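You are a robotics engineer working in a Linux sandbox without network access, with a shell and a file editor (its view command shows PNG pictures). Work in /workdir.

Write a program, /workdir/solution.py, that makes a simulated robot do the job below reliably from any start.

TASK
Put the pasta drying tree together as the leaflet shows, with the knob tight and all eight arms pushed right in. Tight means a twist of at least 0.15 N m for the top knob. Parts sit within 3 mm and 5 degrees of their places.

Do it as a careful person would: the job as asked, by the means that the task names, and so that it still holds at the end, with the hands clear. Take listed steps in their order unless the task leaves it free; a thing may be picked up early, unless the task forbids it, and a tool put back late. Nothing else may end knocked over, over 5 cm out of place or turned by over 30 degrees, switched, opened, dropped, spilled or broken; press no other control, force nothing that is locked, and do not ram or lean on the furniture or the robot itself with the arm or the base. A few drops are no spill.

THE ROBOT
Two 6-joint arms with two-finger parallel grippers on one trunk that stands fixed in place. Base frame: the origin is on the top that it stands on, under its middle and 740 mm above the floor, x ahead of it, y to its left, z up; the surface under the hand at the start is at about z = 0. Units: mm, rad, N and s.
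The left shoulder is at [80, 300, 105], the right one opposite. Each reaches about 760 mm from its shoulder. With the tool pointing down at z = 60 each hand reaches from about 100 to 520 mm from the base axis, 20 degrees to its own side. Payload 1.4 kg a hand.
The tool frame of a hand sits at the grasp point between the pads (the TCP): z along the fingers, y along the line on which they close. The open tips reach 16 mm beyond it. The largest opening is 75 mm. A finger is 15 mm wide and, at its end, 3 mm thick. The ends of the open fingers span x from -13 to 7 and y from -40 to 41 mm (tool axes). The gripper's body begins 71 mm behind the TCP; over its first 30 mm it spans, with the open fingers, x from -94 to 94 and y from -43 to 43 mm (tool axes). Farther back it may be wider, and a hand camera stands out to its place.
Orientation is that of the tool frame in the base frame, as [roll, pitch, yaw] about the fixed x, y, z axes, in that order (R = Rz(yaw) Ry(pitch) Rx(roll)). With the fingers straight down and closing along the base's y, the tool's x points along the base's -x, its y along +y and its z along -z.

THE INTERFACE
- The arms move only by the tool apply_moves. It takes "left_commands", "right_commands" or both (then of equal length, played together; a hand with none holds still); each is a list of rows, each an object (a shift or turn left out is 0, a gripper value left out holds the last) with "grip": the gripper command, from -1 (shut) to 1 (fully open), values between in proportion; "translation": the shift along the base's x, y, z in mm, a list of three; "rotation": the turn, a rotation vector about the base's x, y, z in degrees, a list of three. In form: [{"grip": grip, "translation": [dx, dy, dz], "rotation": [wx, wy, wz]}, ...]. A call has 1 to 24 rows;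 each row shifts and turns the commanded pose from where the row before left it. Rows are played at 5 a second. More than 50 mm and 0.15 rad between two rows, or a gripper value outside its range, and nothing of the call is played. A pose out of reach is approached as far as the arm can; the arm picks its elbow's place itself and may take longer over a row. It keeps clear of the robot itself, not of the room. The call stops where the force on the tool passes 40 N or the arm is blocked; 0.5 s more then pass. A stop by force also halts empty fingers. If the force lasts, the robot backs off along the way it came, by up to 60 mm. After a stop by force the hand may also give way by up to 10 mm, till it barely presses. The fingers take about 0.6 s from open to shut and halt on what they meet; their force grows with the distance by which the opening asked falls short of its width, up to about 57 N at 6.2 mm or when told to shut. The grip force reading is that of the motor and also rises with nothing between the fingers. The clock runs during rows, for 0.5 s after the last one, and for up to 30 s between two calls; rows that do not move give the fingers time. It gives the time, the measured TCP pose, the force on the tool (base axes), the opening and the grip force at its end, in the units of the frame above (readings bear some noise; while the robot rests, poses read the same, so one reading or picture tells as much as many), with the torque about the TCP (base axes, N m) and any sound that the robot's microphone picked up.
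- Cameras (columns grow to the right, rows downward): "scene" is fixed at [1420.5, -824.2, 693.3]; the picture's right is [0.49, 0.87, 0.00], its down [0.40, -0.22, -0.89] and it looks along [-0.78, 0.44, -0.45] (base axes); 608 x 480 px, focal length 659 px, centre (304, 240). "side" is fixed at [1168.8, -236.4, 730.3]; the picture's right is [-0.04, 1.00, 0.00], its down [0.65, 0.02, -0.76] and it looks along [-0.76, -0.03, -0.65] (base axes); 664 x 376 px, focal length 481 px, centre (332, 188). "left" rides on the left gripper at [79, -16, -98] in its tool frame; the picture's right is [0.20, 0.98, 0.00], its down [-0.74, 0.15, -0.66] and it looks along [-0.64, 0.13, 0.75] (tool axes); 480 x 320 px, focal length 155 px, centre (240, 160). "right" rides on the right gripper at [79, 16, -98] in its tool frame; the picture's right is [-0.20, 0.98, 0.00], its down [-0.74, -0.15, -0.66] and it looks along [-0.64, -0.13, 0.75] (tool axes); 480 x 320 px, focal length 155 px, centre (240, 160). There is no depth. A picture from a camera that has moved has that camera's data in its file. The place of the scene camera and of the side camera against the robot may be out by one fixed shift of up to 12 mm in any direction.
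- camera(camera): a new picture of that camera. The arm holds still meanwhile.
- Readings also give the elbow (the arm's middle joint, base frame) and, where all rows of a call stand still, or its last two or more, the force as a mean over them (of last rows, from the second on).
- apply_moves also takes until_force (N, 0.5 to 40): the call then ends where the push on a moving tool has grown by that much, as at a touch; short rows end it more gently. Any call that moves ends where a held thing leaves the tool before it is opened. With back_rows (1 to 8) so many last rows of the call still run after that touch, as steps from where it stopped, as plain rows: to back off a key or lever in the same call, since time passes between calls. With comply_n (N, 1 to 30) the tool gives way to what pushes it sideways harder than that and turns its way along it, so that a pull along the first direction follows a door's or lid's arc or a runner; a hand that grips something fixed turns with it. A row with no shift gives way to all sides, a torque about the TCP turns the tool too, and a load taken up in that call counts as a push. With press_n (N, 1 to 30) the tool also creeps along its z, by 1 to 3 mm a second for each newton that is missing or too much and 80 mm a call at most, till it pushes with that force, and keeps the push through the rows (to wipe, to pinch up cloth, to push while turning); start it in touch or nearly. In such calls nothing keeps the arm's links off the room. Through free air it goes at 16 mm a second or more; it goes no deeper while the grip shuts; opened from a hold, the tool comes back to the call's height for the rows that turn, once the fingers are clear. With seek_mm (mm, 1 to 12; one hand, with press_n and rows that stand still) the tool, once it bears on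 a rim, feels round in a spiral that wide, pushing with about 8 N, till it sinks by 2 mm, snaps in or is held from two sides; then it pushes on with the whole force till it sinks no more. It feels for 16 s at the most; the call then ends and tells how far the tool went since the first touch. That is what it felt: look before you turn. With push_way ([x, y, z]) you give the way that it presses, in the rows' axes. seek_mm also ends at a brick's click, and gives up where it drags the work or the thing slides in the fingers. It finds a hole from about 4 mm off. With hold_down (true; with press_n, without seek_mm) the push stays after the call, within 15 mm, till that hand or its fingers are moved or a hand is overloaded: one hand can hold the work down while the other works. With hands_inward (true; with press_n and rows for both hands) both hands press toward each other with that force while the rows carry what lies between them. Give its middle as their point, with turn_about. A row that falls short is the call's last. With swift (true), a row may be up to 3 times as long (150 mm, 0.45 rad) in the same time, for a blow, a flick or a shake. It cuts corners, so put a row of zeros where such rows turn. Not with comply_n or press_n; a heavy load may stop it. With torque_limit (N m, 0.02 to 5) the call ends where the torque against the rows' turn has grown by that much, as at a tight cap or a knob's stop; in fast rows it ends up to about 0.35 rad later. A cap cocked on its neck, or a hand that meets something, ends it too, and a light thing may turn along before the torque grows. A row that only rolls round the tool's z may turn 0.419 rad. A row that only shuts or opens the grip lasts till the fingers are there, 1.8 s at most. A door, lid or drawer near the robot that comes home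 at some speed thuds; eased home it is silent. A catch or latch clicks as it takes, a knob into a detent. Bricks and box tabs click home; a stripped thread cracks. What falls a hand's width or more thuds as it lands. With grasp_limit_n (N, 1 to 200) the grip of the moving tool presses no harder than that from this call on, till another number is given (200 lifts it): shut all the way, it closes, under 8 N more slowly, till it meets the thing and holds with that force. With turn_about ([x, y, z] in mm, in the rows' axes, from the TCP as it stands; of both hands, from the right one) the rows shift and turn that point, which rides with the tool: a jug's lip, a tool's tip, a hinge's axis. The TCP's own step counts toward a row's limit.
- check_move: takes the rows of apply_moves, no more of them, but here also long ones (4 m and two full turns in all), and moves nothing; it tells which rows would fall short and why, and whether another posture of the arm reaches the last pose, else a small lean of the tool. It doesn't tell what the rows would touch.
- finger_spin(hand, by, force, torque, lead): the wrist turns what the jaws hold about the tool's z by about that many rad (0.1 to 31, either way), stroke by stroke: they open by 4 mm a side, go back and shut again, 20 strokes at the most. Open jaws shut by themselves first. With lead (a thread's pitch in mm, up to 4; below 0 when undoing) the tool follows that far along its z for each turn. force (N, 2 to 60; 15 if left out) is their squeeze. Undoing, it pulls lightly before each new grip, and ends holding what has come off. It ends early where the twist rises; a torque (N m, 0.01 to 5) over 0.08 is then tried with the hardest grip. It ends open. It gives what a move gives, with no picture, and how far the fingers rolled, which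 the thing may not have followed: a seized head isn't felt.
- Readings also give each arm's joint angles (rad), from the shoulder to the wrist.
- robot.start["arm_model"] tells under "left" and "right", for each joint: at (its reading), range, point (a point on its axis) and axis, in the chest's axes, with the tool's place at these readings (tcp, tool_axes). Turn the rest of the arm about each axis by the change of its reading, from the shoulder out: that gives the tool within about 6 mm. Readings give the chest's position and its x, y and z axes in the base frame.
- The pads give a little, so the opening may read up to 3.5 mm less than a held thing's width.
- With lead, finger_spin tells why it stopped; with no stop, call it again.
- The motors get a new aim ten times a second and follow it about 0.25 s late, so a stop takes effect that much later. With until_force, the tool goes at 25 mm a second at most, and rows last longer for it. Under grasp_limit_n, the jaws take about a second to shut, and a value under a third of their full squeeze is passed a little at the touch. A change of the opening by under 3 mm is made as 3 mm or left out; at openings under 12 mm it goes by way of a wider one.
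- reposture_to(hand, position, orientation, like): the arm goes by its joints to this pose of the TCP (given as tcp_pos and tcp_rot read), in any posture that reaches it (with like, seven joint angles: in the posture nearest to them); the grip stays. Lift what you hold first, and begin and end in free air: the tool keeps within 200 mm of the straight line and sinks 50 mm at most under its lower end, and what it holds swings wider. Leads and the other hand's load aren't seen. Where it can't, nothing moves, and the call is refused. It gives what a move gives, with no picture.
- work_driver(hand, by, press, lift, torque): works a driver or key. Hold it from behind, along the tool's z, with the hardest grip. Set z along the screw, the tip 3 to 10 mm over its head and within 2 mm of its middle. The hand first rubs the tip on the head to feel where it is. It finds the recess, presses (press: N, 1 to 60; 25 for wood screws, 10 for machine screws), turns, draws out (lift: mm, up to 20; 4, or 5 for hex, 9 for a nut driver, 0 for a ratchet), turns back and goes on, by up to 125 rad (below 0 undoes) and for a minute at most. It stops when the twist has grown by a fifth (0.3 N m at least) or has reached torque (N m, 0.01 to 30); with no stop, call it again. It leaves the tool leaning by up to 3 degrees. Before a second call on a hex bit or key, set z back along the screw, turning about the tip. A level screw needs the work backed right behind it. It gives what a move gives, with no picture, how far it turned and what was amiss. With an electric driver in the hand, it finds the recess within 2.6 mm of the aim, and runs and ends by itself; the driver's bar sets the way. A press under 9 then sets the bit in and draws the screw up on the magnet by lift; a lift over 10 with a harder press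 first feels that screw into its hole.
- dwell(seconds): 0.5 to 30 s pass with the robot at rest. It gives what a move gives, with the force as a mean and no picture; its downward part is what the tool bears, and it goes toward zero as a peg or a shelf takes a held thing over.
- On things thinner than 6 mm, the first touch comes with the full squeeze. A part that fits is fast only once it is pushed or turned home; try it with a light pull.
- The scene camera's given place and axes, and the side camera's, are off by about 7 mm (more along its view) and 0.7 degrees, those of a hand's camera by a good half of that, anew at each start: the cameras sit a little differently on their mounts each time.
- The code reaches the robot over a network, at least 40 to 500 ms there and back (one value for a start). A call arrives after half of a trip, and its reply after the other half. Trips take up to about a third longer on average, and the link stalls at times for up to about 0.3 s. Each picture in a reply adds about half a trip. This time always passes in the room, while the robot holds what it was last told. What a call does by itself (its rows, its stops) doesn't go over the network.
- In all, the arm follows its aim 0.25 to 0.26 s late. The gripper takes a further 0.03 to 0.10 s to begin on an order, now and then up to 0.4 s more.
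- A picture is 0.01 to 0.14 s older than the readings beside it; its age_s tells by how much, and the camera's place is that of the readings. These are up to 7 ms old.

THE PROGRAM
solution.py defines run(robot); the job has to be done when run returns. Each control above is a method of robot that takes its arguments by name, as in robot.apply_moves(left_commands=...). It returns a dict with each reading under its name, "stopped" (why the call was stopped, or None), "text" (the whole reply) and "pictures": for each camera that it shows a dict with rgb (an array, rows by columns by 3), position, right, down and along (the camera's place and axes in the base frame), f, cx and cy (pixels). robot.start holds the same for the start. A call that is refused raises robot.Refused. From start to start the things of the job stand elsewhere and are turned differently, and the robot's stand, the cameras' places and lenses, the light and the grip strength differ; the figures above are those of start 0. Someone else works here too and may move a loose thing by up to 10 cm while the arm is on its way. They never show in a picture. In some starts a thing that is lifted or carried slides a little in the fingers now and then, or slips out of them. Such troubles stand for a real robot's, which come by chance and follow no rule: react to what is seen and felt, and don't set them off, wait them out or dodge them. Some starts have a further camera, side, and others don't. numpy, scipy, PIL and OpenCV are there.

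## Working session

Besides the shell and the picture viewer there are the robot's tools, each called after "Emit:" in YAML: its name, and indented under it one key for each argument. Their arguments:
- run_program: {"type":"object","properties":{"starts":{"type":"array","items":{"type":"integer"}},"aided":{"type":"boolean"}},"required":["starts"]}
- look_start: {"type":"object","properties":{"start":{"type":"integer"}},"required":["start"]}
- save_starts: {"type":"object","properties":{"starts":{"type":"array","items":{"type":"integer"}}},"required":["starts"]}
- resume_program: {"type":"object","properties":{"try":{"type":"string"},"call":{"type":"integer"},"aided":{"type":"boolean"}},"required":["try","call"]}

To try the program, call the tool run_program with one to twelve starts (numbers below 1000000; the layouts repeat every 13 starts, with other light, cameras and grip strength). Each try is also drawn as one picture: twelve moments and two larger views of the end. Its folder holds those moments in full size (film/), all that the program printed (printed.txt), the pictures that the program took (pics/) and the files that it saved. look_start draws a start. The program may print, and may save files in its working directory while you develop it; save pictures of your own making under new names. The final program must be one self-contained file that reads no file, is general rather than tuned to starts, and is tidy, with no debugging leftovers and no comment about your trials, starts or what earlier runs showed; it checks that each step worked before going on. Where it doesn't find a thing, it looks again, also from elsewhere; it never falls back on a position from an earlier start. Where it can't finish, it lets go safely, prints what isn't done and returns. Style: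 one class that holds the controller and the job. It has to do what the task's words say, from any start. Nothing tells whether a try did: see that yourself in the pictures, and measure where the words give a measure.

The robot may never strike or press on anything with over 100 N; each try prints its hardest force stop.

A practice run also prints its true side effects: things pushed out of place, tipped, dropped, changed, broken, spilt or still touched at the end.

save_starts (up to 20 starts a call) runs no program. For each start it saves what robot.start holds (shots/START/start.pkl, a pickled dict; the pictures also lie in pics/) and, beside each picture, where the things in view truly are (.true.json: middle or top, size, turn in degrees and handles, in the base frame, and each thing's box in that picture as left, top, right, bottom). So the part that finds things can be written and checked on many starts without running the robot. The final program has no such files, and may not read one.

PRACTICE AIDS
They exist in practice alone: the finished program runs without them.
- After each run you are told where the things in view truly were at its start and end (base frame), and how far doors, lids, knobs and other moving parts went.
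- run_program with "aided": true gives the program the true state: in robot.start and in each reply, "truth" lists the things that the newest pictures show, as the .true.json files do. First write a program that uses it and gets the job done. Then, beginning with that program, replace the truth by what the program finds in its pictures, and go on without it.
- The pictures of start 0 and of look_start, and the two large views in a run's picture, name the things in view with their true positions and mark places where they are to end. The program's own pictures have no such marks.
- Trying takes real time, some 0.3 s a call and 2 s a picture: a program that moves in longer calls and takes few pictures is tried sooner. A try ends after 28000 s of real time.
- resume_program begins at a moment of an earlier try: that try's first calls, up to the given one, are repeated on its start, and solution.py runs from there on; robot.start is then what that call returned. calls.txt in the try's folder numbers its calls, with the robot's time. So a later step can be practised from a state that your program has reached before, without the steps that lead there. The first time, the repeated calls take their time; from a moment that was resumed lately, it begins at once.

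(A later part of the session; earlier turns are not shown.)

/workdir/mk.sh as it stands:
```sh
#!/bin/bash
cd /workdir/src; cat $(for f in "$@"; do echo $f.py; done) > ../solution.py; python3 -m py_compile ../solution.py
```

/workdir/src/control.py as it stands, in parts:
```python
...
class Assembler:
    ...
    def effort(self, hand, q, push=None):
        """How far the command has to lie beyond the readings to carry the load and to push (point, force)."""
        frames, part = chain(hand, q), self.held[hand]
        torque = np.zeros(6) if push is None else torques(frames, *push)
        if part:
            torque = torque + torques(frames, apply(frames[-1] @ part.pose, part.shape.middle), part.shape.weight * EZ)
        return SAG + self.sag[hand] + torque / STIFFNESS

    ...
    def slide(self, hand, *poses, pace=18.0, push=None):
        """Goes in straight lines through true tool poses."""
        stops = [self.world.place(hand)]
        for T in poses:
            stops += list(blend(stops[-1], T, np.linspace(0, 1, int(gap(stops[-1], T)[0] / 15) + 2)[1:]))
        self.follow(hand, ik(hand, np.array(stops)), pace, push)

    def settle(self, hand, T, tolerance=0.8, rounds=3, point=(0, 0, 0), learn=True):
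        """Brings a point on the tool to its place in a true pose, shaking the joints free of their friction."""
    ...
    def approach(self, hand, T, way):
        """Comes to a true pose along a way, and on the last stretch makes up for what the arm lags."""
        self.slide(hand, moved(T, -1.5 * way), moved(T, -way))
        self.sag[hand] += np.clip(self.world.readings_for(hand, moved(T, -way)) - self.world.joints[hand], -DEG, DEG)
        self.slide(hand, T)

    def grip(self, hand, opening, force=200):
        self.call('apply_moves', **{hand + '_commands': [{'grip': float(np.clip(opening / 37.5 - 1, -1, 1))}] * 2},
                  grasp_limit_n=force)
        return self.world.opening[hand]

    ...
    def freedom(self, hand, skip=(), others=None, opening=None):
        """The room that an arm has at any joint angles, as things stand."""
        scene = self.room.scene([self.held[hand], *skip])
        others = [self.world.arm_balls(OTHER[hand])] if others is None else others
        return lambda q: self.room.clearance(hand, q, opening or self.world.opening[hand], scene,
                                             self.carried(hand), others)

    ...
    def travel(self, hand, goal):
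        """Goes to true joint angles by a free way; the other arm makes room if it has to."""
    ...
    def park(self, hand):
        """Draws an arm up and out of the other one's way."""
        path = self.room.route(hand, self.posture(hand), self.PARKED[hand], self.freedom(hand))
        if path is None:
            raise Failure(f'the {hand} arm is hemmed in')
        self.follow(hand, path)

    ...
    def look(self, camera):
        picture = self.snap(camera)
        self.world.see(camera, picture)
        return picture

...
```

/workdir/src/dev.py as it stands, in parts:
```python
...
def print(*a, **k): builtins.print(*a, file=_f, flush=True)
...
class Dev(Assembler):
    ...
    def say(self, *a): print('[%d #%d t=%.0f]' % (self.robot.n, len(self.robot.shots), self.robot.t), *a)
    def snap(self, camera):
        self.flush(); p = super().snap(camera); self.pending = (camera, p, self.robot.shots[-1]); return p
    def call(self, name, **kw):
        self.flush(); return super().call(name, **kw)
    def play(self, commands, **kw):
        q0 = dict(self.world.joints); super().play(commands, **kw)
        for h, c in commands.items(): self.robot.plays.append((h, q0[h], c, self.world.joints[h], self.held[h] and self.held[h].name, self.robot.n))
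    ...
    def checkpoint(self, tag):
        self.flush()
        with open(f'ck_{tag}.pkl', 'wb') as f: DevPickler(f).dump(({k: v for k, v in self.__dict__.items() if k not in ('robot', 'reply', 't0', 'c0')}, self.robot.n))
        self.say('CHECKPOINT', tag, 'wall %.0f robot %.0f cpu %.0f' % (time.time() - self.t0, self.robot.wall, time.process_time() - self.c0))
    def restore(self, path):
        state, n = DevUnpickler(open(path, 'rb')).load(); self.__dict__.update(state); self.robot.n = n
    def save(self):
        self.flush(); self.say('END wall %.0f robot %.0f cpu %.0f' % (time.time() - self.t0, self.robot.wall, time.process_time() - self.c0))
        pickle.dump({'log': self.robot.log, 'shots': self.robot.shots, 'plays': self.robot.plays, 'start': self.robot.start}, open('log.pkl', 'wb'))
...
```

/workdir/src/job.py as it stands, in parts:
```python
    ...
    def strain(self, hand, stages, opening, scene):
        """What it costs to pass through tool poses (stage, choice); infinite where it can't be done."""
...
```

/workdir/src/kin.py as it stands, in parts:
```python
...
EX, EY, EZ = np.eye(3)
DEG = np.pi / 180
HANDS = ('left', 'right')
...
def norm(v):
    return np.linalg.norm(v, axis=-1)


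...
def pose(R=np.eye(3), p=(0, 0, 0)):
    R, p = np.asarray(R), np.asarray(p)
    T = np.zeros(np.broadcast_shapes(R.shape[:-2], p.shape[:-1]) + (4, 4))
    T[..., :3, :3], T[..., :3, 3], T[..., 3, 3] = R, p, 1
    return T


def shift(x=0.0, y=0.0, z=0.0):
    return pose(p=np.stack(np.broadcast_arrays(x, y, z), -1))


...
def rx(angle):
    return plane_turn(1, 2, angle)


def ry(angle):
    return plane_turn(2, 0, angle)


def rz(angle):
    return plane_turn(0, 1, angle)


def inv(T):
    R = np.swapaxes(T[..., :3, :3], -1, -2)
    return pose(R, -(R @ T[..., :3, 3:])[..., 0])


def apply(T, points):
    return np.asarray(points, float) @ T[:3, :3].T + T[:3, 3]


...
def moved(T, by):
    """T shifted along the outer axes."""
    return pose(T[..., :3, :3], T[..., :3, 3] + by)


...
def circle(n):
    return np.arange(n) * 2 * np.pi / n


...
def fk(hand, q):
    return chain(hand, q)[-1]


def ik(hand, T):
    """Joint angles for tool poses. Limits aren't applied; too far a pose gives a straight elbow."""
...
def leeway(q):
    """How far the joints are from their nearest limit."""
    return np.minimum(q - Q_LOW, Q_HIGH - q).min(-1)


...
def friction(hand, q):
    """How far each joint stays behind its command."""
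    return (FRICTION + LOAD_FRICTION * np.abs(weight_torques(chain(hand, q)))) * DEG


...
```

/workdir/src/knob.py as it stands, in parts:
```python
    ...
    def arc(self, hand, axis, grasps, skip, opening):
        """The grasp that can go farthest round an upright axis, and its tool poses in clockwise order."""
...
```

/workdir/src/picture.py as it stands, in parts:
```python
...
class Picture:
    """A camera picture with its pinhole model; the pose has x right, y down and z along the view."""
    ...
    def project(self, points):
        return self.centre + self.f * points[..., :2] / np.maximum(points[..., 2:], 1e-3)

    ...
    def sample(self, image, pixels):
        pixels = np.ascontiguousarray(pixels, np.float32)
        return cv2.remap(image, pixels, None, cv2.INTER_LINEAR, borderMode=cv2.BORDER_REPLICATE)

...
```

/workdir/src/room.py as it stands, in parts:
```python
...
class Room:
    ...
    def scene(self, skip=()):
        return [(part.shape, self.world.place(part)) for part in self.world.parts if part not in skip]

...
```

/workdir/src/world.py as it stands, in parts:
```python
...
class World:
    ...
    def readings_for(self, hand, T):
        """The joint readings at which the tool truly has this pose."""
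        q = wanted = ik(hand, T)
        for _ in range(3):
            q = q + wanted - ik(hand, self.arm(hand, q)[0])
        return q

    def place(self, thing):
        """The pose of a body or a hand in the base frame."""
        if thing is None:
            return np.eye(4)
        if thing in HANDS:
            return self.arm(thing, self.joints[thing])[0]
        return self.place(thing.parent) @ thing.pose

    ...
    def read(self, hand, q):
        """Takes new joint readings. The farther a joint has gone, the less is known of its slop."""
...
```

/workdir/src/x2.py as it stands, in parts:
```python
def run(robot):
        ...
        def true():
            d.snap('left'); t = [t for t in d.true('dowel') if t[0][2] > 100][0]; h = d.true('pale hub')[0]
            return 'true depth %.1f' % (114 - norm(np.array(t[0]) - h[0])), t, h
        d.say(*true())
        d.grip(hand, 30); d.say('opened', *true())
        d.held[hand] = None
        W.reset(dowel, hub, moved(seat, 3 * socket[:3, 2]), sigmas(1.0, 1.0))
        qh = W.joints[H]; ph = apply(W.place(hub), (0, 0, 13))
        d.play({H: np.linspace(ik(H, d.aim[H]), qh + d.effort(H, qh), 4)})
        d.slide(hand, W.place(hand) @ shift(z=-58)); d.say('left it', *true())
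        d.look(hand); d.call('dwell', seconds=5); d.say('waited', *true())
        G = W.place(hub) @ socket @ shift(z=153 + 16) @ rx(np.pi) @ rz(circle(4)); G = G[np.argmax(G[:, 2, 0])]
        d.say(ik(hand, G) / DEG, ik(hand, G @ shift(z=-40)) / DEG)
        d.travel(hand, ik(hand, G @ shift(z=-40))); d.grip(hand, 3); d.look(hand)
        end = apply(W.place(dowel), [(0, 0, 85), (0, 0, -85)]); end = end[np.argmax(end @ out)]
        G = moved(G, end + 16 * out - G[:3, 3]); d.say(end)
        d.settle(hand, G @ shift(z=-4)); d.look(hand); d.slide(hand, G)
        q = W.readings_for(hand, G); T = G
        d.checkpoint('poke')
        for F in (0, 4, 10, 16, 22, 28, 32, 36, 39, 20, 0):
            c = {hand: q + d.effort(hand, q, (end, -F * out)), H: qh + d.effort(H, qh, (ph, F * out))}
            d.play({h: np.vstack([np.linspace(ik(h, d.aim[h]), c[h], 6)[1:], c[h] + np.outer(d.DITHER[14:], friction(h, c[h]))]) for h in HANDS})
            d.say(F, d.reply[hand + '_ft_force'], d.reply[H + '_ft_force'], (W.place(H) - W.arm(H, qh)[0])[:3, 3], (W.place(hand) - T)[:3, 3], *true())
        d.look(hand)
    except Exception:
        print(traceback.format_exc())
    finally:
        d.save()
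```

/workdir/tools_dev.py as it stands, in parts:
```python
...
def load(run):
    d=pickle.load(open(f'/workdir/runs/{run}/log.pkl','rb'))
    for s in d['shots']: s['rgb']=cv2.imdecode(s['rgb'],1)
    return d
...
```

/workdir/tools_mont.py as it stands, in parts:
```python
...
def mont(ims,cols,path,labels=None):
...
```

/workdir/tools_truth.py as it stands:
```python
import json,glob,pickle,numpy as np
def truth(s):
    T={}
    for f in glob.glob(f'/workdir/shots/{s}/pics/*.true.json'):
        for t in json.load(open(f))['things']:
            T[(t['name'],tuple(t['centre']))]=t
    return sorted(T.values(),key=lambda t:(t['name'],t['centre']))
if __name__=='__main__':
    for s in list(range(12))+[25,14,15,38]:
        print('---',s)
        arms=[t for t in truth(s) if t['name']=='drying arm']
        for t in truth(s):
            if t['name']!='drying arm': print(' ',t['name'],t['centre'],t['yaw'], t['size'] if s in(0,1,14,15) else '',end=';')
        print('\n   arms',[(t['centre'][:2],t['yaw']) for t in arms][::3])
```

```bash
cd /workdir && python3 - <<'EOF'
s=open('src/x2.py').read()
a=s.index("        G = W.place(hub) @ socket @ shift(z=153"); b=s.index("        d.checkpoint('poke')")
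s=s[:a]+'''        end = apply(W.place(dowel), [(0, 0, 85), (0, 0, -85)]); end = end[np.argmax(end @ out)]
        F0 = moved(pose((W.place(hub) @ socket)[:3, :3]), end)
        G = F0 @ rz(circle(36)) @ ry(np.pi / 2) @ shift(-8.5, 0, 14)
        cost = d.strain(hand, np.array([G, moved(G, 30 * out)]), 3, d.room.scene([dowel])); d.say(cost); G = G[cost.argmin()]
        d.say(ik(hand, G) / DEG, G[:3, 0], out)
        d.travel(hand, ik(hand, moved(G, 30 * out))); d.grip(hand, 0); d.look(hand)
        end2 = apply(W.place(dowel), [(0, 0, 85), (0, 0, -85)]); end2 = end2[np.argmax(end2 @ out)]
        G = moved(G, end2 - end); d.say(end, end2); end = end2
        d.settle(hand, moved(G, 4 * out)); d.look(hand); d.slide(hand, G)
        q = W.readings_for(hand, G); T = G
'''+s[b:]
s=s.replace("d.look(hand); d.call('dwell', seconds=5); d.say('waited', *true())","d.look(hand)")
open('src/x2.py','w').write(s)
EOF
./mk.sh kin shapes picture world room control job knob dev x2
```

```text
(no output)
```

Emit:
resume_program:
  try: "021_start4"
  call: 502
  aided: true

```text
start 4: the program ran to its end; ended at 1270 s after 33 calls; force stops 0; side effects: tree hub1 is still touched; tree arm4 is still touched; picture: runs/023_start4/film.png
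truly, at the start (base frame, mm): lower cross foot middle [258.0, -188.0, 15.0], turned 29.0 degrees; upper cross foot middle [237.0, -33.0, 15.0], turned -169.0 degrees; pasta tree post middle [213.0, -524.0, 14.0], turned 80.0 degrees; pale hub middle [210.0, -359.0, 13.0], turned -81.0 degrees; drying arm middle [286.0, -733.0, 18.0], turned 102.0 degrees; drying arm middle [280.0, -701.0, 18.0], turned 102.0 degrees; drying arm middle [273.0, -670.0, 18.0], turned 102.0 degrees; drying arm middle [266.0, -639.0, 18.0], turned 102.0 degrees; dark hub middle [138.0, -751.0, 13.0], turned -150.0 degrees; drying arm middle [276.0, 57.0, 18.0], turned 95.0 degrees; drying arm middle [273.0, 89.0, 18.0], turned 95.0 degrees; drying arm middle [270.0, 121.0, 18.0], turned 95.0 degrees; drying arm middle [267.0, 153.0, 18.0], turned 95.0 degrees; spacer collar middle [104.0, 97.0, 15.0], turned 165.0 degrees; top knob middle [311.0, 218.0, 18.0], turned 149.0 degrees; dowel rest middle [272.0, 104.0, 8.0], turned -175.0 degrees
truly, at the end (base frame, mm): lower cross foot middle [300.0, -96.0, 15.0], turned -5.0 degrees; upper cross foot middle [300.0, -96.0, 15.0], turned -95.0 degrees; pasta tree post middle [300.0, -99.0, 152.0], turned -4.0 degrees; pale hub middle [301.0, -101.0, 223.0], turned -4.0 degrees; drying arm middle [286.0, -733.0, 18.0], turned 102.0 degrees; drying arm middle [280.0, -701.0, 18.0], turned 102.0 degrees; drying arm middle [273.0, -670.0, 18.0], turned 102.0 degrees; drying arm middle [295.0, -198.0, 217.0], turned 174.0 degrees; dark hub middle [301.0, -103.0, 279.0], turned 40.0 degrees; drying arm middle [276.0, 57.0, 18.0], turned 95.0 degrees; drying arm middle [273.0, 89.0, 18.0], turned 95.0 degrees; drying arm middle [270.0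, 121.0, 18.0], turned 95.0 degrees; drying arm middle [267.0, 153.0, 18.0], turned 95.0 degrees; spacer collar middle [300.0, -102.0, 251.0], turned 98.0 degrees; top knob middle [301.0, -103.0, 310.0], turned -179.0 degrees; dowel rest middle [272.0, 104.0, 8.0], turned -175.0 degrees
```

```bash
cd /workdir && W=260 ./lg 023_start4 | tail -40
```

```text
[503 #1 t=0] true depth 17.7 ([294.0, -194.0, 223.0], 176.0, 90) ([301.0, -98.0, 223.0], -5.0, 1)
[505 #2 t=1204] opened true depth 15.7 ([294.0, -198.0, 218.0], 175.0, 94) ([299.0, -100.0, 223.0], -5.0, 1)
[510 #3 t=1210] left it true depth 16.7 ([294.0, -198.0, 218.0], 175.0, 94) ([299.0, -101.0, 223.0], -5.0, 1)
[511 #4 t=1210] [ inf inf 1.52 0.03 0.71 4.73 inf inf inf inf inf inf inf inf inf inf inf inf inf inf inf inf inf inf inf inf inf inf inf inf inf inf inf inf inf inf]
[511 #4 t=1210] [ -8.37 -32.65 116.51 65.98 -2.16 86.45] [0.07 1. 0. ] [-0.07 -1. -0. ]
[515 #5 t=1221] [ 290.65 -275.22 217.65] [ 291.94 -275.93 216.67]
[520 #6 t=1240] CHECKPOINT poke wall 115 robot 114 cpu 1
[522 #7 t=1243] 0 [0.0, -2.1, 0.1] [-1.0, 2.3, -1.4] [ 0.76 0.91 -1.32] [ 0.45 -4.71 0.14] true depth 16.7 ([295.0, -198.0, 218.0], 175.0, 94) ([300.0, -101.0, 223.0], -5.0, 1)
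[524 #8 t=1248] 4 [-1.0, -5.2, -0.9] [0.4, 6.8, -0.7] [ 0.66 0.61 -1.42] [ 0.2 -3.95 0.39] true depth 16.7 ([295.0, -198.0, 218.0], 175.0, 94) ([300.0, -101.0, 223.0], -5.0, 1)
[526 #9 t=1252] 10 [-0.8, -12.1, -0.6] [0.1, 13.7, -1.4] [ 0.04 0.1 -1.03] [ 0.18 -3.01 0.57] true depth 16.7 ([295.0, -198.0, 218.0], 175.0, 94) ([300.0, -101.0, 223.0], -5.0, 1)
[528 #10 t=1256] 16 [-0.9, -18.5, 0.3] [2.3, 15.3, -0.1] [-0.27 -0.1 -0.84] [ 0.25 -1.74 0.54] true depth 16.7 ([295.0, -198.0, 218.0], 175.0, 94) ([300.0, -101.0, 223.0], -5.0, 1)
[530 #11 t=1260] 22 [-2.5, -19.8, -2.0] [1.0, 21.0, -0.2] [-0.79 -0.81 -0.45] [-0.42 -1.2 0.19] true depth 16.7 ([295.0, -198.0, 218.0], 175.0, 94) ([300.0, -101.0, 223.0], -5.0, 1)
[532 #12 t=1264] 28 [-2.3, -27.0, -0.2] [2.6, 27.8, 0.5] [-1.2 -1.31 -0.26] [-0.54 0.07 0.37] true depth 16.7 ([295.0, -198.0, 218.0], 175.0, 94) ([300.0, -101.0, 223.0], -5.0, 1)
[534 #13 t=1268] 32 [-1.7, -30.5, 0.3] [0.7, 32.5, 0.0] [-1.31 -1.91 -0.26] [-1.46 0.75 0.09] true depth 16.6 ([295.0, -198.0, 217.0], 174.0, 94) ([301.0, -101.0, 223.0], -5.0, 1)
 | 535 apply_moves stopped in row 5 (right hand): the arm was blocked (hand on something outside); the commanded pose is now the measured one ['stops so far: 1', 'stopped in row 5 (right hand): the arm was blocked (hand on something outside); the commanded po
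 d.play({h: np.vstack([np.linspace(ik(h, d.aim[h]), c[h], 6)[1:], c[h] + np.outer(d.DITHER[14:], friction(h, c[h]))]) for h in HANDS})
 q0 = dict(self.world.joints); super().play(commands, **kw)
 raise Failure(f"a move was cut short ({reply['stopped']})")
<run_path>.Failure: a move was cut short (stopped in row 5 (right hand): the arm was blocked (hand on something outside); the commanded pose is now the measured one)

[535 #13 t=1270] END wall 202 robot 201 cpu 1
```

```bash
cd /workdir && cat > tmp/t1.py <<'EOF'
import pickle,glob
for run in sorted(glob.glob('runs/01[2-9]_start4')):
    try: L=pickle.load(open(run+'/log.pkl','rb'))
    except Exception as e: print(run,e); continue
    last=None
    for i,s in enumerate(L['shots']):
        T={t['name']:t for t in s['truth'] or ()}
        k=[(n[:9],T[n]['centre'],T[n].get('tilt')) for n in ('lower cross foot','upper cross foot','pasta tree post','pale hub','top knob') if n in T]
        if 'lower cross foot' in T and (T['lower cross foot']['centre'][2]>15.5 ) and run>='runs/013': print(run,s['n'],k)
print(L['shots'][0]['truth'][:6])
EOF
./py tmp/t1.py | cut -c1-260 | head -30; W=250 ./lg 015_start4 | head -30
```

```text
[{'name': 'lower cross foot', 'centre': [304.0, -94.0, 15.0], 'size': [240.0, 40.0, 30.0], 'yaw': -3.0, 'tilt': 0, 'foot_top_z': [0.0, 30.0]}, {'name': 'upper cross foot', 'centre': [304.0, -94.0, 15.0], 'size': [240.0, 40.0, 30.0], 'yaw': -93.0, 'tilt': 0, 'f
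[236 #0 t=0] left 26 -0.17346842124486694 [-78.32 31.6 42.9 70.38 -77.76 -54.21] [-39.66 26.33 52.57 58.97 76.41 47.05]
[236 #0 t=0] right 19 -0.4994163626139744 [ 18.93 -7.35 78.77 72.98 -52.1 -47.78] [60.58 -7.08 78.43 73.48 52.29 48.35]
[244 #1 t=584] 0 [-0.91 -0.28 -0.73 0.06 -0.06 -0.16] [-0.67 -0.63 -0.49 -0.24 -0.06 -0.32] [0.04, 0.0, 0.1] est z 296.55 yaw 13.5 True [([300.0, -100.0, 315.0], 57.0, 0)] [([300.0, -100.0, 152.0], 13.0, 0)] [([300.0, -100.0, 15.0], 14.0, 0)]
[251 #2 t=600] 1 [-0.02 0.16 -1.27 0.24 -0.06 0.26] [-0.12 -0.65 -0.25 -0.4 0.02 -0.56] [0.05, -0.01, 0.07] est z 296.39 yaw 13.2 True [([300.0, -100.0, 315.0], -33.0, 0)] [([300.0, -100.0, 152.0], 13.0, 0)] [([300.0, -100.0, 15.0], 14.0, 0)]
[258 #3 t=618] 2 [ 0.74 -0.93 -0.79 0.24 -0.06 0.06] [ 0.52 -1.58 -0.16 0.03 0.02 -0.47] [-0.05, 0.07, 0.06] est z 296.23 yaw 13.2 True [([300.0, -100.0, 315.0], -122.0, 0)] [([300.0, -100.0, 152.0], 13.0, 0)] [([300.0, -100.0, 15.0], 14.0, 0)]
[265 #4 t=635] 3 [ 0.38 -1.48 -0.88 0.34 0.16 0.33] [ 0.01 -1.28 0.04 -0.25 0.19 -0.67] [0.0, 0.0, 0.08] est z 295.94 yaw 13.2 True [([300.0, -100.0, 314.0], 149.0, 0)] [([300.0, -100.0, 152.0], 13.0, 0)] [([300.0, -100.0, 15.0], 14.0, 0)]
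[272 #5 t=653] 4 [ 0.75 -1.27 -1.33 0.11 0.09 0.16] [ 0.03 -1.93 0.27 -0.16 0.13 -0.49] [0.0, 0.01, 0.07] est z 295.79 yaw 13.6 True [([300.0, -100.0, 314.0], 59.0, 0)] [([300.0, -100.0, 152.0], 13.0, 0)] [([300.0, -100.0, 15.0], 14.0, 0)]
[279 #6 t=670] 5 [-0.1 -1.27 -1.68 -0.1 0.02 0.18] [-0.64 -2.25 -0.42 -0.42 0.13 -0.47] [-0.01, 0.04, 0.08] est z 295.59 yaw 13.5 True [([300.0, -100.0, 314.0], -30.0, 0)] [([300.0, -100.0, 152.0], 13.0, 0)] [([300.0, -100.0, 15.0], 14.0, 0)]
[286 #7 t=688] 6 [ 0.93 -1.3 -2.51 -0.01 0.05 0.12] [-1. -2.63 0.83 -0.36 -0.03 -0.45] [-0.02, 0.03, 0.06] est z 295.33 yaw 13.6 True [([300.0, -100.0, 314.0], -119.0, 0)] [([300.0, -100.0, 152.0], 14.0, 0)] [([300.0, -100.0, 15.0], 14.0, 0)]
[293 #8 t=705] 7 [ 1.47 -1.74 -2.09 0.14 -0.05 0.28] [-0.28 -2.52 1.05 -0.16 0.1 -0.41] [0.02, -0.03, 0.07] est z 295.10 yaw 13.6 True [([300.0, -100.0, 313.0], 151.0, 0)] [([300.0, -100.0, 152.0], 13.0, 0)] [([300.0, -100.0, 15.0], 14.0, 0)]
[300 #9 t=722] 8 [ 0.7 -2.47 -2.05 -0.11 -0.03 0.21] [-1.16 -2.7 1.34 -0.25 -0.09 -0.61] [0.02, -0.02, 0.03] est z 294.78 yaw 13.6 True [([300.0, -100.0, 313.0], 62.0, 0)] [([300.0, -100.0, 152.0], 13.0, 0)] [([300.0, -100.0, 15.0], 14.0, 0)]
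[307 #10 t=740] 9 [ 0.45 -2.54 -1.57 -0. -0.17 0.17] [-0.75 -2.86 0.8 -0.4 -0.01 -0.56] [-0.03, 0.02, 0.05] est z 294.55 yaw 13.7 True [([300.0, -100.0, 313.0], -27.0, 0)] [([300.0, -100.0, 152.0], 13.0, 0)] [([300.0, -100.0, 15.0], 14.0, 0)]
[314 #11 t=757] 10 [ 1.14 -2.34 -2.72 0.2 0.03 0.14] [-1.49 -2.8 1.84 -0.29 0.11 -0.43] [0.02, 0.0, 0.06] est z 294.25 yaw 13.9 True [([300.0, -100.0, 313.0], -116.0, 0)] [([300.0, -100.0, 152.0], 14.0, 0)] [([300.0, -100.0, 15.0], 14.0, 0)]
[321 #12 t=774] 11 [ 0.73 -2.16 -2.22 0.02 -0.11 0.03] [-1.8 -3.24 1.81 -0.18 -0.14 -0.31] [-0.02, -0.02, 0.08] est z 294.07 yaw 13.8 True [([300.0, -100.0, 312.0], 155.0, 0)] [([300.0, -100.0, 152.0], 14.0, 0)] [([300.0, -100.0, 15.0], 14.0, 0)]
[328 #13 t=792] 12 [ 1.49 -2.11 -1.66 -0.05 -0.09 0.32] [-0.55 -2.77 2.31 -0.3 0.2 -0.44] [0.01, -0.01, 0.15] est z 293.84 yaw 13.7 True [([300.0, -100.0, 312.0], 66.0, 0)] [([300.0, -100.0, 152.0], 13.0, 0)] [([300.0, -100.0, 15.0], 14.0, 0)]
[335 #14 t=809] 13 [ 2.58 -3.23 -1.83 -0.06 -0.18 0.38] [ 0.13 -3.06 2.09 -0.45 0.06 -0.52] [-0.04, 0.03, 0.08] est z 293.59 yaw 13.8 True [([300.0, -100.0, 312.0], -22.0, 0)] [([300.0, -100.0, 152.0], 14.0, 0)] [([300.0, -100.0, 15.0], 14.0, 0)]
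[342 #15 t=826] 14 [ 1.73 -2.28 -1.8 0. -0.02 0.39] [-0.35 -3.36 2.2 -0.2 0.07 -0.31] [0.01, 0.03, 0.08] est z 293.35 yaw 13.8 True [([300.0, -100.0, 312.0], -111.0, 0)] [([300.0, -100.0, 152.0], 13.0, 0)] [([300.0, -100.0, 15.0], 14.0, 0)]
[349 #16 t=843] 15 [ 2.6 -2.79 -1.99 0.07 -0.1 0.52] [ 0.11 -2.9 2.68 0.04 0.41 -0.4 ] [0.04, -0.07, 0.03] est z 293.03 yaw 13.6 True [([300.0, -100.0, 311.0], 159.0, 0)] [([300.0, -100.0, 152.0], 13.0, 0)] [([300.0, -100.0, 15.0], 14.0, 0)]
[356 #17 t=860] 16 [ 2.84 -3.22 -2.08 -0.2 -0.21 0.38] [ 0. -2.93 2.86 -0.08 0.14 -0.47] [-0.01, -0.04, 0.09] est z 292.70 yaw 13.6 True [([300.0, -100.0, 311.0], 70.0, 0)] [([300.0, -100.0, 152.0], 13.0, 0)] [([300.0, -100.0, 15.0], 14.0, 0)]
[363 #18 t=877] 17 [ 1.86 -3.43 -2.22 -0.1 -0.19 0.32] [-1.28 -4.07 3.26 -0.37 -0.01 -0.59] [-0.02, 0.01, 0.08] est z 292.17 yaw 14.0 True [([300.0, -100.0, 311.0], -19.0, 0)] [([300.0, -100.0, 152.0], 14.0, 0)] [([300.0, -100.0, 15.0], 14.0, 0)]
[370 #19 t=895] 18 [ 2.21 -3.88 -2.78 -0.11 0.04 0.14] [-0.98 -3.74 2.91 0.04 -0.1 -0.55] [-0.01, -0.01, 0.1] est z 291.81 yaw 13.9 True [([300.0, -100.0, 311.0], -109.0, 0)] [([300.0, -100.0, 152.0], 14.0, 0)] [([300.0, -100.0, 15.0], 14.0, 0)]
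[377 #20 t=912] 19 [ 3.34 -4.31 -2.82 0.02 -0.07 0.16] [-0.38 -4.09 3.15 -0.2 0.06 -0.86] [0.02, 0.05, 0.12] est z 291.65 yaw 14.1 True [([300.0, -100.0, 310.0], 162.0, 0)] [([300.0, -100.0, 152.0], 14.0, 0)] [([300.0, -100.0, 15.0], 14.0, 0)]
[384 #21 t=929] 20 [ 1.52 -3.99 -2.35 -0.09 -0.2 0.3 ] [-1.84 -4.02 3.57 0.11 -0.08 -0.39] [0.01, -0.02, 0.09] est z 291.53 yaw 13.8 True [([300.0, -100.0, 310.0], 72.0, 0)] [([300.0, -100.0, 152.0], 14.0, 0)] [([300.0, -100.0, 15.0], 14.0, 0)]
[391 #22 t=946] 21 [ 1.71 -3.67 -2.87 -0.02 -0.24 0.28] [-1.94 -3.51 3.5 -0.03 0.07 -0.67] [0.01, 0.0, 0.1] est z 291.40 yaw 14.0 True [([300.0, -100.0, 310.0], -17.0, 0)] [([300.0, -100.0, 152.0], 14.0, 0)] [([300.0, -100.0, 15.0], 14.0, 0)]
[394 #22 t=956] CHECKPOINT screwed wall 464 robot 460 cpu 5
[394 #22 t=956] END wall 464 robot 460 cpu 5
```

View /workdir/runs/023_start4/film.png

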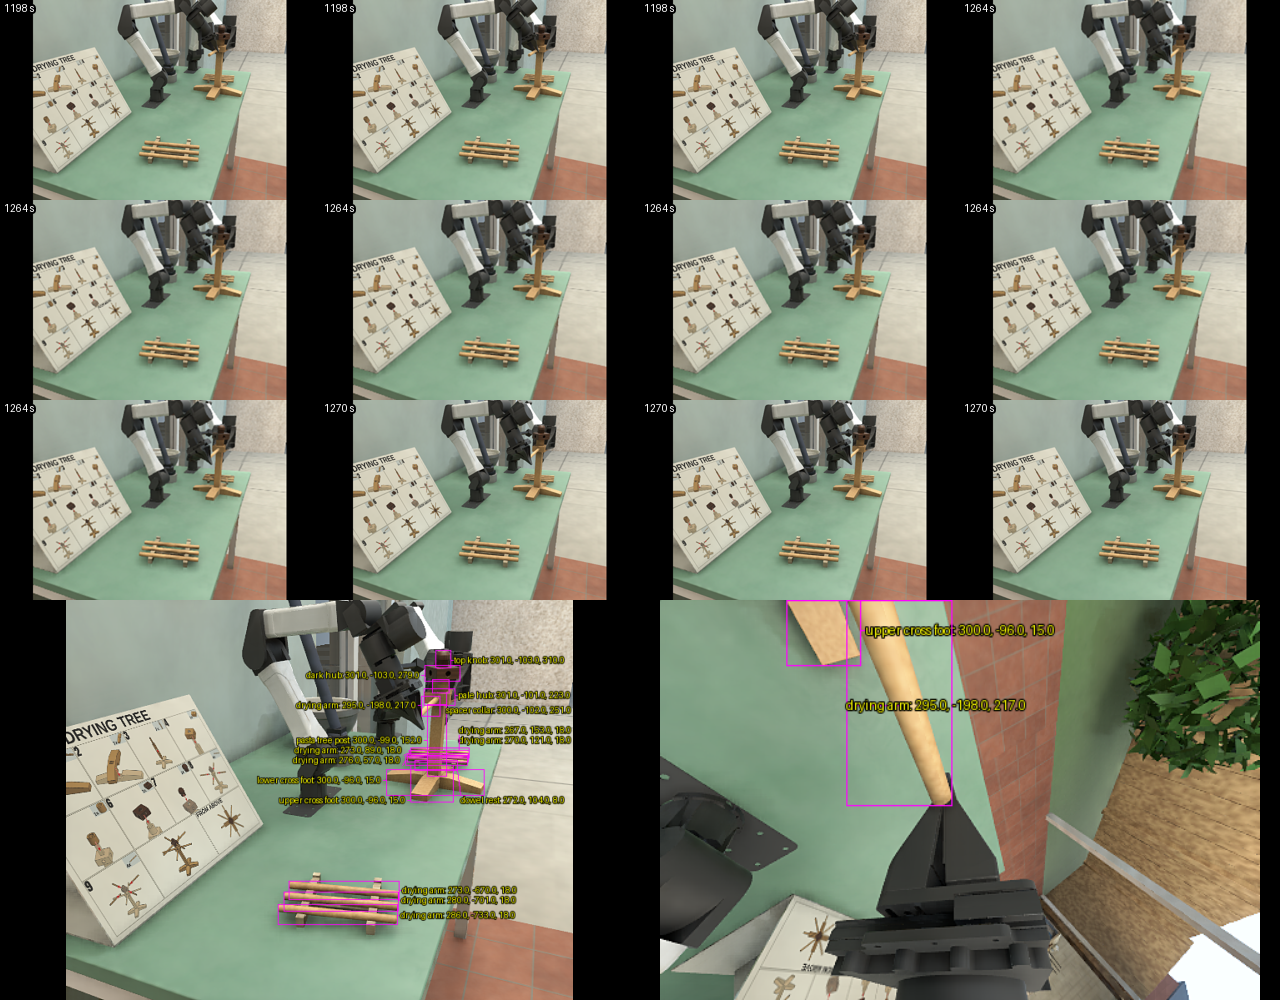

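```bash
cd /workdir && ls tmp | head -80; ls runs/003_start1/pics | head -50; ls runs/004_start4/pics | wc -l
```

```text
a.py
a4.py
a5.py
a6.py
armgeo.py
ba4.pkl
cal_005_start17.pkl
cal_005_start4.pkl
cams4.pkl
col.py
f1.py
f2.py
f3.py
f4.py
f5.py
fing.py
fing2.py
g1.py
g2.py
g3.py
hdr.py
lay0a.png
lay0b.png
lay1a.png
lay1b.png
lay2a.png
lay2b.png
leaf.py
leaf0.png
leaf4.png
m.png
o1.py
o2.py
ortho.png
ortho.py
r1.py
r2.py
s1.py
s2.py
t1.py
v1.py
v2.py
w1.py
000_left.json
000_left.png
000_right.json
000_right.png
000_scene.json
000_scene.png
000_side.json
000_side.png
022_right.json
022_right.png
130
```

View /workdir/tmp/leaf0.png

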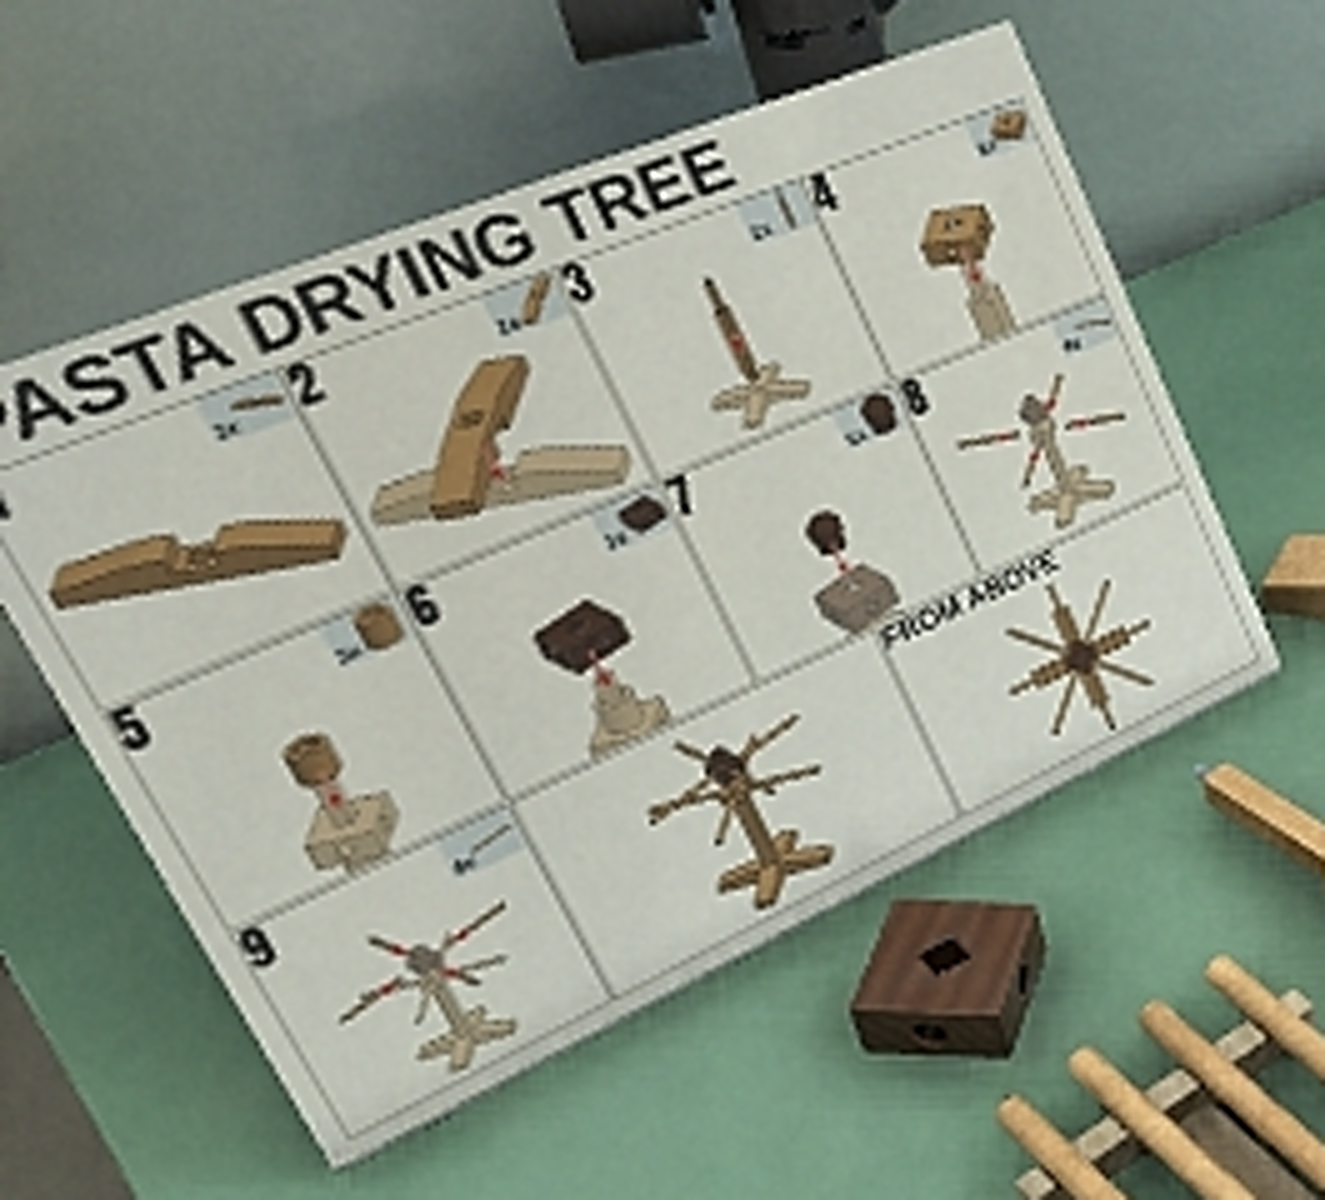

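```bash
cd /workdir && cat tmp/leaf.py; cat tools_mont.py
```

```text
import pickle,numpy as np,cv2
from PIL import Image
d=pickle.load(open('shots/4/start.pkl','rb'))
a=d['pictures']['scene']['rgb']
Image.fromarray(cv2.resize(a[105:425,0:245],None,fx=4,fy=4,interpolation=cv2.INTER_CUBIC)).save('tmp/leaf4.png')
d=pickle.load(open('shots/0/start.pkl','rb'))
a=d['pictures']['side']['rgb']
Image.fromarray(cv2.resize(a[55:295,0:265],None,fx=5,fy=5,interpolation=cv2.INTER_CUBIC)).save('tmp/leaf0.png')
import pickle,sys,numpy as np,cv2
from PIL import Image
def mont(ims,cols,path,labels=None):
    h=max(i.shape[0] for i in ims); w=max(i.shape[1] for i in ims)
    rows=(len(ims)+cols-1)//cols
    M=np.zeros((rows*h,cols*w,3),np.uint8)
    for k,i in enumerate(ims):
        i=np.ascontiguousarray(i).copy()
        if labels is not None: cv2.putText(i,str(labels[k]),(3,14),0,0.5,(255,0,0),1)
        M[k//cols*h:k//cols*h+i.shape[0],k%cols*w:k%cols*w+i.shape[1]]=i
    Image.fromarray(M).save(path)
if __name__=='__main__':
    L=pickle.load(open(sys.argv[1]+'/log.pkl','rb'))
    idx=eval(sys.argv[2]); cols=int(sys.argv[3]) if len(sys.argv)>3 else 4
    mont([L['shots'][i]['rgb'] for i in idx],cols,'/workdir/tmp/m.png',[f"{i} {L['shots'][i]['tag']}" for i in idx])
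```

```bash
cd /workdir && cp src/x2.py tmp/x2_push.py && cat > src/x2.py <<'EOF'

def run(robot):
    d = Dev(robot)
    try:
        d.restore('/workdir/runs/016_start4/ck_screwed.pkl'); W = d.world
        hub = d.part['pale hub']; rng = np.random.default_rng(1)
        d.say(W.opening, d.held)
        d.park('left'); d.park('right'); d.look('right'); d.look('left')
        for name in ('pale hub', 'dark hub'):
            hub = d.part[name]
            for off in (0.0, 0.22, 0.45):
                best = None
                for hand in HANDS:
                    for S in W.place(hub) @ rz(circle(4)) @ shift(29, 0, 13) @ ry(np.pi / 2):
                        n = 4000
                        C = S @ rz(rng.uniform(0, 7, n)) @ rx(off) @ shift(z=rng.uniform(42, 70, n)) @ rx(np.pi) @ rz(rng.uniform(0, 7, n)) @ rx(rng.uniform(-.6, .6, n)) @ ry(rng.uniform(-.6, .6, n))
                        q = ik(hand, C @ inv(W.cameras[hand].pose)); k = leeway(q) > 0.15; q, C = q[k], C[k]
                        if not len(q): continue
                        k = d.freedom(hand)(q) > 12; q, C = q[k], C[k]
                        if len(q):
                            dist = norm(C[:, :3, 3] - S[:3, 3]); i = dist.argmin()
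                            if best is None or dist[i] < best[0]: best = dist[i], hand, q[i]
                d.say(name, off, best)
                if best: d.travel(best[1], best[2]); d.settle(best[1], fk(best[1], best[2]), rounds=1); d.look(best[1])
        d.park('right')
        lf = [t for t in d.robot.truth if t['name'] == 'leaflet']; d.say(lf)
    except Exception:
        print(traceback.format_exc())
    finally:
        d.save()
EOF
./mk.sh kin shapes picture world room control job knob dev x2
```

```text
(no output)
```

Emit:
resume_program:
  try: "016_start4"
  call: 429
  aided: true

```text
start 4: the program ran to its end; ended at 1123 s after 29 calls; force stops 0; side effects: none; picture: runs/024_start4/film.png
truly, at the start (base frame, mm): lower cross foot middle [258.0, -188.0, 15.0], turned 29.0 degrees; upper cross foot middle [237.0, -33.0, 15.0], turned -169.0 degrees; pasta tree post middle [213.0, -524.0, 14.0], turned 80.0 degrees; pale hub middle [210.0, -359.0, 13.0], turned -81.0 degrees; drying arm middle [286.0, -733.0, 18.0], turned 102.0 degrees; drying arm middle [280.0, -701.0, 18.0], turned 102.0 degrees; drying arm middle [273.0, -670.0, 18.0], turned 102.0 degrees; drying arm middle [266.0, -639.0, 18.0], turned 102.0 degrees; dark hub middle [138.0, -751.0, 13.0], turned -150.0 degrees; drying arm middle [276.0, 57.0, 18.0], turned 95.0 degrees; drying arm middle [273.0, 89.0, 18.0], turned 95.0 degrees; drying arm middle [270.0, 121.0, 18.0], turned 95.0 degrees; drying arm middle [267.0, 153.0, 18.0], turned 95.0 degrees; spacer collar middle [104.0, 97.0, 15.0], turned 165.0 degrees; top knob middle [311.0, 218.0, 18.0], turned 149.0 degrees; dowel rest middle [272.0, 104.0, 8.0], turned -175.0 degrees
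truly, at the end (base frame, mm): lower cross foot middle [304.0, -94.0, 15.0], turned -3.0 degrees; upper cross foot middle [304.0, -94.0, 15.0], turned -93.0 degrees; pasta tree post middle [304.0, -94.0, 152.0], turned -4.0 degrees; pale hub middle [304.0, -94.0, 223.0], turned -4.0 degrees; drying arm middle [286.0, -733.0, 18.0], turned 102.0 degrees; drying arm middle [280.0, -701.0, 18.0], turned 102.0 degrees; drying arm middle [273.0, -670.0, 18.0], turned 102.0 degrees; drying arm middle [266.0, -639.0, 18.0], turned 102.0 degrees; dark hub middle [304.0, -94.0, 279.0], turned 40.0 degrees; drying arm middle [276.0, 57.0, 18.0], turned 95.0 degrees; drying arm middle [273.0, 89.0, 18.0], turned 95.0 degrees; drying arm middle [270.0, 121.0, 18.0], turned 95.0 degrees; drying arm middle [267.0, 153.0, 18.0], turned 95.0 degrees; spacer collar middle [303.0, -95.0, 251.0], turned 98.0 degrees; top knob middle [304.0, -94.0, 309.0], turned -179.0 degrees; dowel rest middle [272.0, 104.0, 8.0], turned -175.0 degrees
```

```bash
cd /workdir && W=260 ./lg 024_start4 | tail -40; cat > tmp/t1.py <<'EOF'
exec(open('/workdir/tools_dev.py').read())
L=load('024_start4'); ims=[]
for s in L['shots'][2:]:
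    pic=Picture(s); back=inv(s['camera'])
    best=None
    for n,T,*_ in s['parts']:
        if 'hub' in n:
            for S in T@rz(circle(4))@shift(29,0,13):
                p=apply(back,S[:3,3])
                if best is None or norm(p)<norm(best): best=p
    u=pic.project(best).astype(int); r=45
    im=cv2.getRectSubPix(s['rgb'],(2*r,2*r),(float(u[0]),float(u[1])))
    im=(255*(im/255.)**0.55).astype(np.uint8)
    ims.append(cv2.resize(im,None,fx=4,fy=4,interpolation=cv2.INTER_CUBIC))
mont(ims,3,'tmp/m.png')
EOF
./py tmp/t1.py
```

```text
[429 #0 t=0] {'left': 75.0, 'right': 55.9} {'left': None, 'right': None}
[435 #2 t=1032] pale hub 0.0 ((42.10386358367593), 'left', array([-1.1 , -0.13, 2.19, 0.11, -0.83, -1.82]))
[438 #3 t=1044] pale hub 0.22 ((42.14765061392854), 'left', array([-0.66, 0.7 , 1.44, -0.37, 1.35, -1.43]))
[442 #4 t=1059] pale hub 0.45 ((42.0612000762273), 'left', array([-1.39, 0.8 , 1.02, 0.77, -1.18, 1.05]))
[446 #5 t=1077] dark hub 0.0 ((42.04870944596419), 'left', array([-1.4 , 0.32, 1.96, -1.27, -0.7 , 1.77]))
[449 #6 t=1088] dark hub 0.22 ((42.03126433578327), 'left', array([-0.68, 0.11, 1.92, -0.64, 0.6 , -1.14]))
[453 #7 t=1105] dark hub 0.45 ((42.01473753240099), 'left', array([-1.34, 0.18, 2.25, -1.21, -0.27, 1.88]))
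[458 #8 t=1122] []
[458 #8 t=1122] END wall 86 robot 80 cpu 6
```

View /workdir/tmp/m.png

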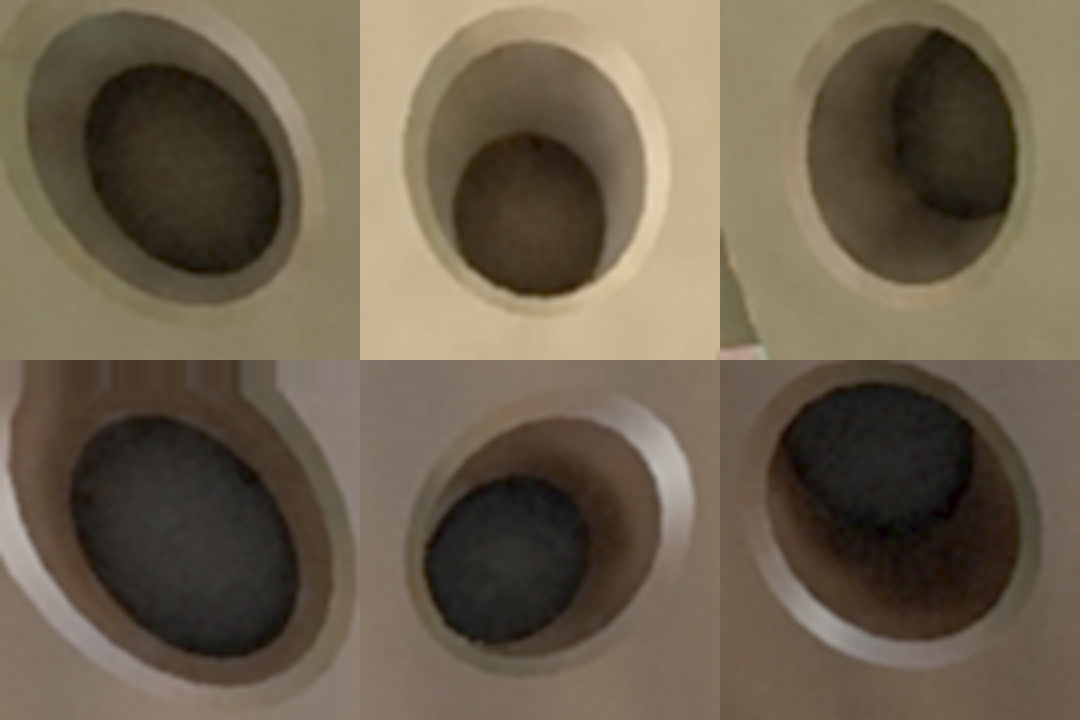

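```bash
cd /workdir && cat > tmp/t1.py <<'EOF'
exec(open('/workdir/tools_dev.py').read())
from scipy.optimize import minimize
L=load('024_start4'); ims=[]
a=circle(90); C=np.stack([np.cos(a),np.sin(a),0*a],1)
for s in L['shots'][2:]:
    pic=Picture(s); back=inv(s['camera'])
    best=None
    for n,T,*_ in s['parts']:
        if 'hub' in n:
            for S in T@rz(circle(4))@shift(29,0,13)@ry(np.pi/2):
                X=back@S
                if best is None or norm(X[:3,3])<norm(best[:3,3]): best=X
    g=np.log(pic.image.sum(2)); gx,gy=cv2.Sobel(g,cv2.CV_32F,1,0),cv2.Sobel(g,cv2.CV_32F,0,1); G=cv2.GaussianBlur(np.hypot(gx,gy),(0,0),0.7)
    def pix(x,y,z,r): return pic.project(apply(best,C*r+[x,y,z]))
    def sc(x,y,z,r): return np.sqrt(pic.sample(G,pix(x,y,z,r)[None])[0]).mean()
    # chamfer: outer at z=0, inner at z=-c
    f=lambda p: -(sc(p[0],p[1],p[5],p[2]+p[3])+sc(p[0],p[1],p[5]-p[3],p[2])+sc(p[0],p[1],p[5]-p[4],p[2]))+0.02*p[5]**2
    r=min((minimize(f,[x,y,6.4,1,dd,0],method='Powell') for x in(-.6,0,.6) for y in (-.6,0,.6) for dd in (16,18,20)),key=lambda r:r.fun)
    print(r.x,r.fun,norm(best[:3,3]))
    p=r.x; im=cv2.resize((255*(s['rgb']/255.)**.55).astype(np.uint8),None,fx=4,fy=4,interpolation=cv2.INTER_CUBIC)
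    for z,rr in ((p[5],p[2]+p[3]),(p[5]-p[3],p[2]),(p[5]-p[4],p[2])):
        for u in pix(p[0],p[1],z,rr)[::3]: cv2.circle(im,tuple(np.round((u+.5)*4-.5).astype(int)),1,(0,0,255),-1)
    u=(pic.project(best[:3,3])+.5)*4
    ims.append(cv2.getRectSubPix(im,(360,360),(float(u[0]),float(u[1]))))
mont(ims,3,'tmp/m.png')
EOF
./py tmp/t1.py
```

```text
[ 0.33  0.08  4.5  -0.   -0.07  0.19] -6.537580466290316 43.703216143718635
[-0.14  0.51  6.3   1.12 16.7  -0.14] -4.21676727671518 41.491163031486856
[-0.5  -0.54  6.06  0.    0.    0.19] -5.658921423221339 41.208808799069665
[-0.32 -0.08  6.05 -1.53 13.79 -1.11] -5.001079571929871 41.03677119288765
[-0.13  0.17  6.23  0.04 14.96 -0.98] -5.505855785981195 42.332688694972994
[-0.3  -0.4   4.93  1.27 11.07 -0.51] -4.615132589822368 39.43073833394204
```

```bash
cd /workdir
cat > src/x2.py <<'EOF'

def run(robot):
    d = Dev(robot)
    try:
        d.restore('/workdir/runs/016_start4/ck_screwed.pkl'); W = d.world
        knob, post = d.part['knob'], d.part['post']; H = 'right'
        def true():
            d.snap('scene'); return [(n, *d.true(n)) for n in ('lower foot', 'upper foot', 'post', 'knob')]
        poses, widths, costs = knob.shape.grasps
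        tools = d.arc(H, W.place(knob), poses[costs < 0.01], [knob], 56); G = tools[len(tools) // 2]
        d.slide(H, moved(W.place(H), 30 * EZ))
        d.travel(H, ik(H, G @ shift(z=-58))); d.grip(H, 60); d.look(H); d.approach(H, G, 24 * G[:3, 2]); d.grip(H, 0, 200)
        q = W.joints[H]; T = W.place(H); p = apply(W.place(knob), (0, 0, 22))
        for F in (0, 10, 20, 32):
            c = q + d.effort(H, q, (p, -F * EZ))
            d.play({H: np.vstack([np.linspace(ik(H, d.aim[H]), c, 6)[1:], c + np.outer(d.DITHER[14:], friction(H, c))])})
            d.say('pressed', F, d.reply[H + '_ft_force'], (W.place(H) - T)[:3, 3], *true())
            q2 = W.readings_for(H, moved(T, 12 * EZ)); c = q2 + d.effort(H, q2, (p, 3 * EZ))
            d.play({H: np.vstack([np.linspace(ik(H, d.aim[H]), c, 8)[1:], c + np.outer(d.DITHER[14:], friction(H, c))])})
            d.say('lifted', F, d.reply[H + '_ft_force'], (W.place(H) - T)[:3, 3], *true())
            c = q + d.effort(H, q)
            d.play({H: np.vstack([np.linspace(ik(H, d.aim[H]), c, 8)[1:], c + np.outer(d.DITHER[14:], friction(H, c))])})
    except Exception:
        print(traceback.format_exc())
    finally:
        d.save()
EOF
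./mk.sh kin shapes picture world room control job knob dev x2
```

```text
(no output)
```

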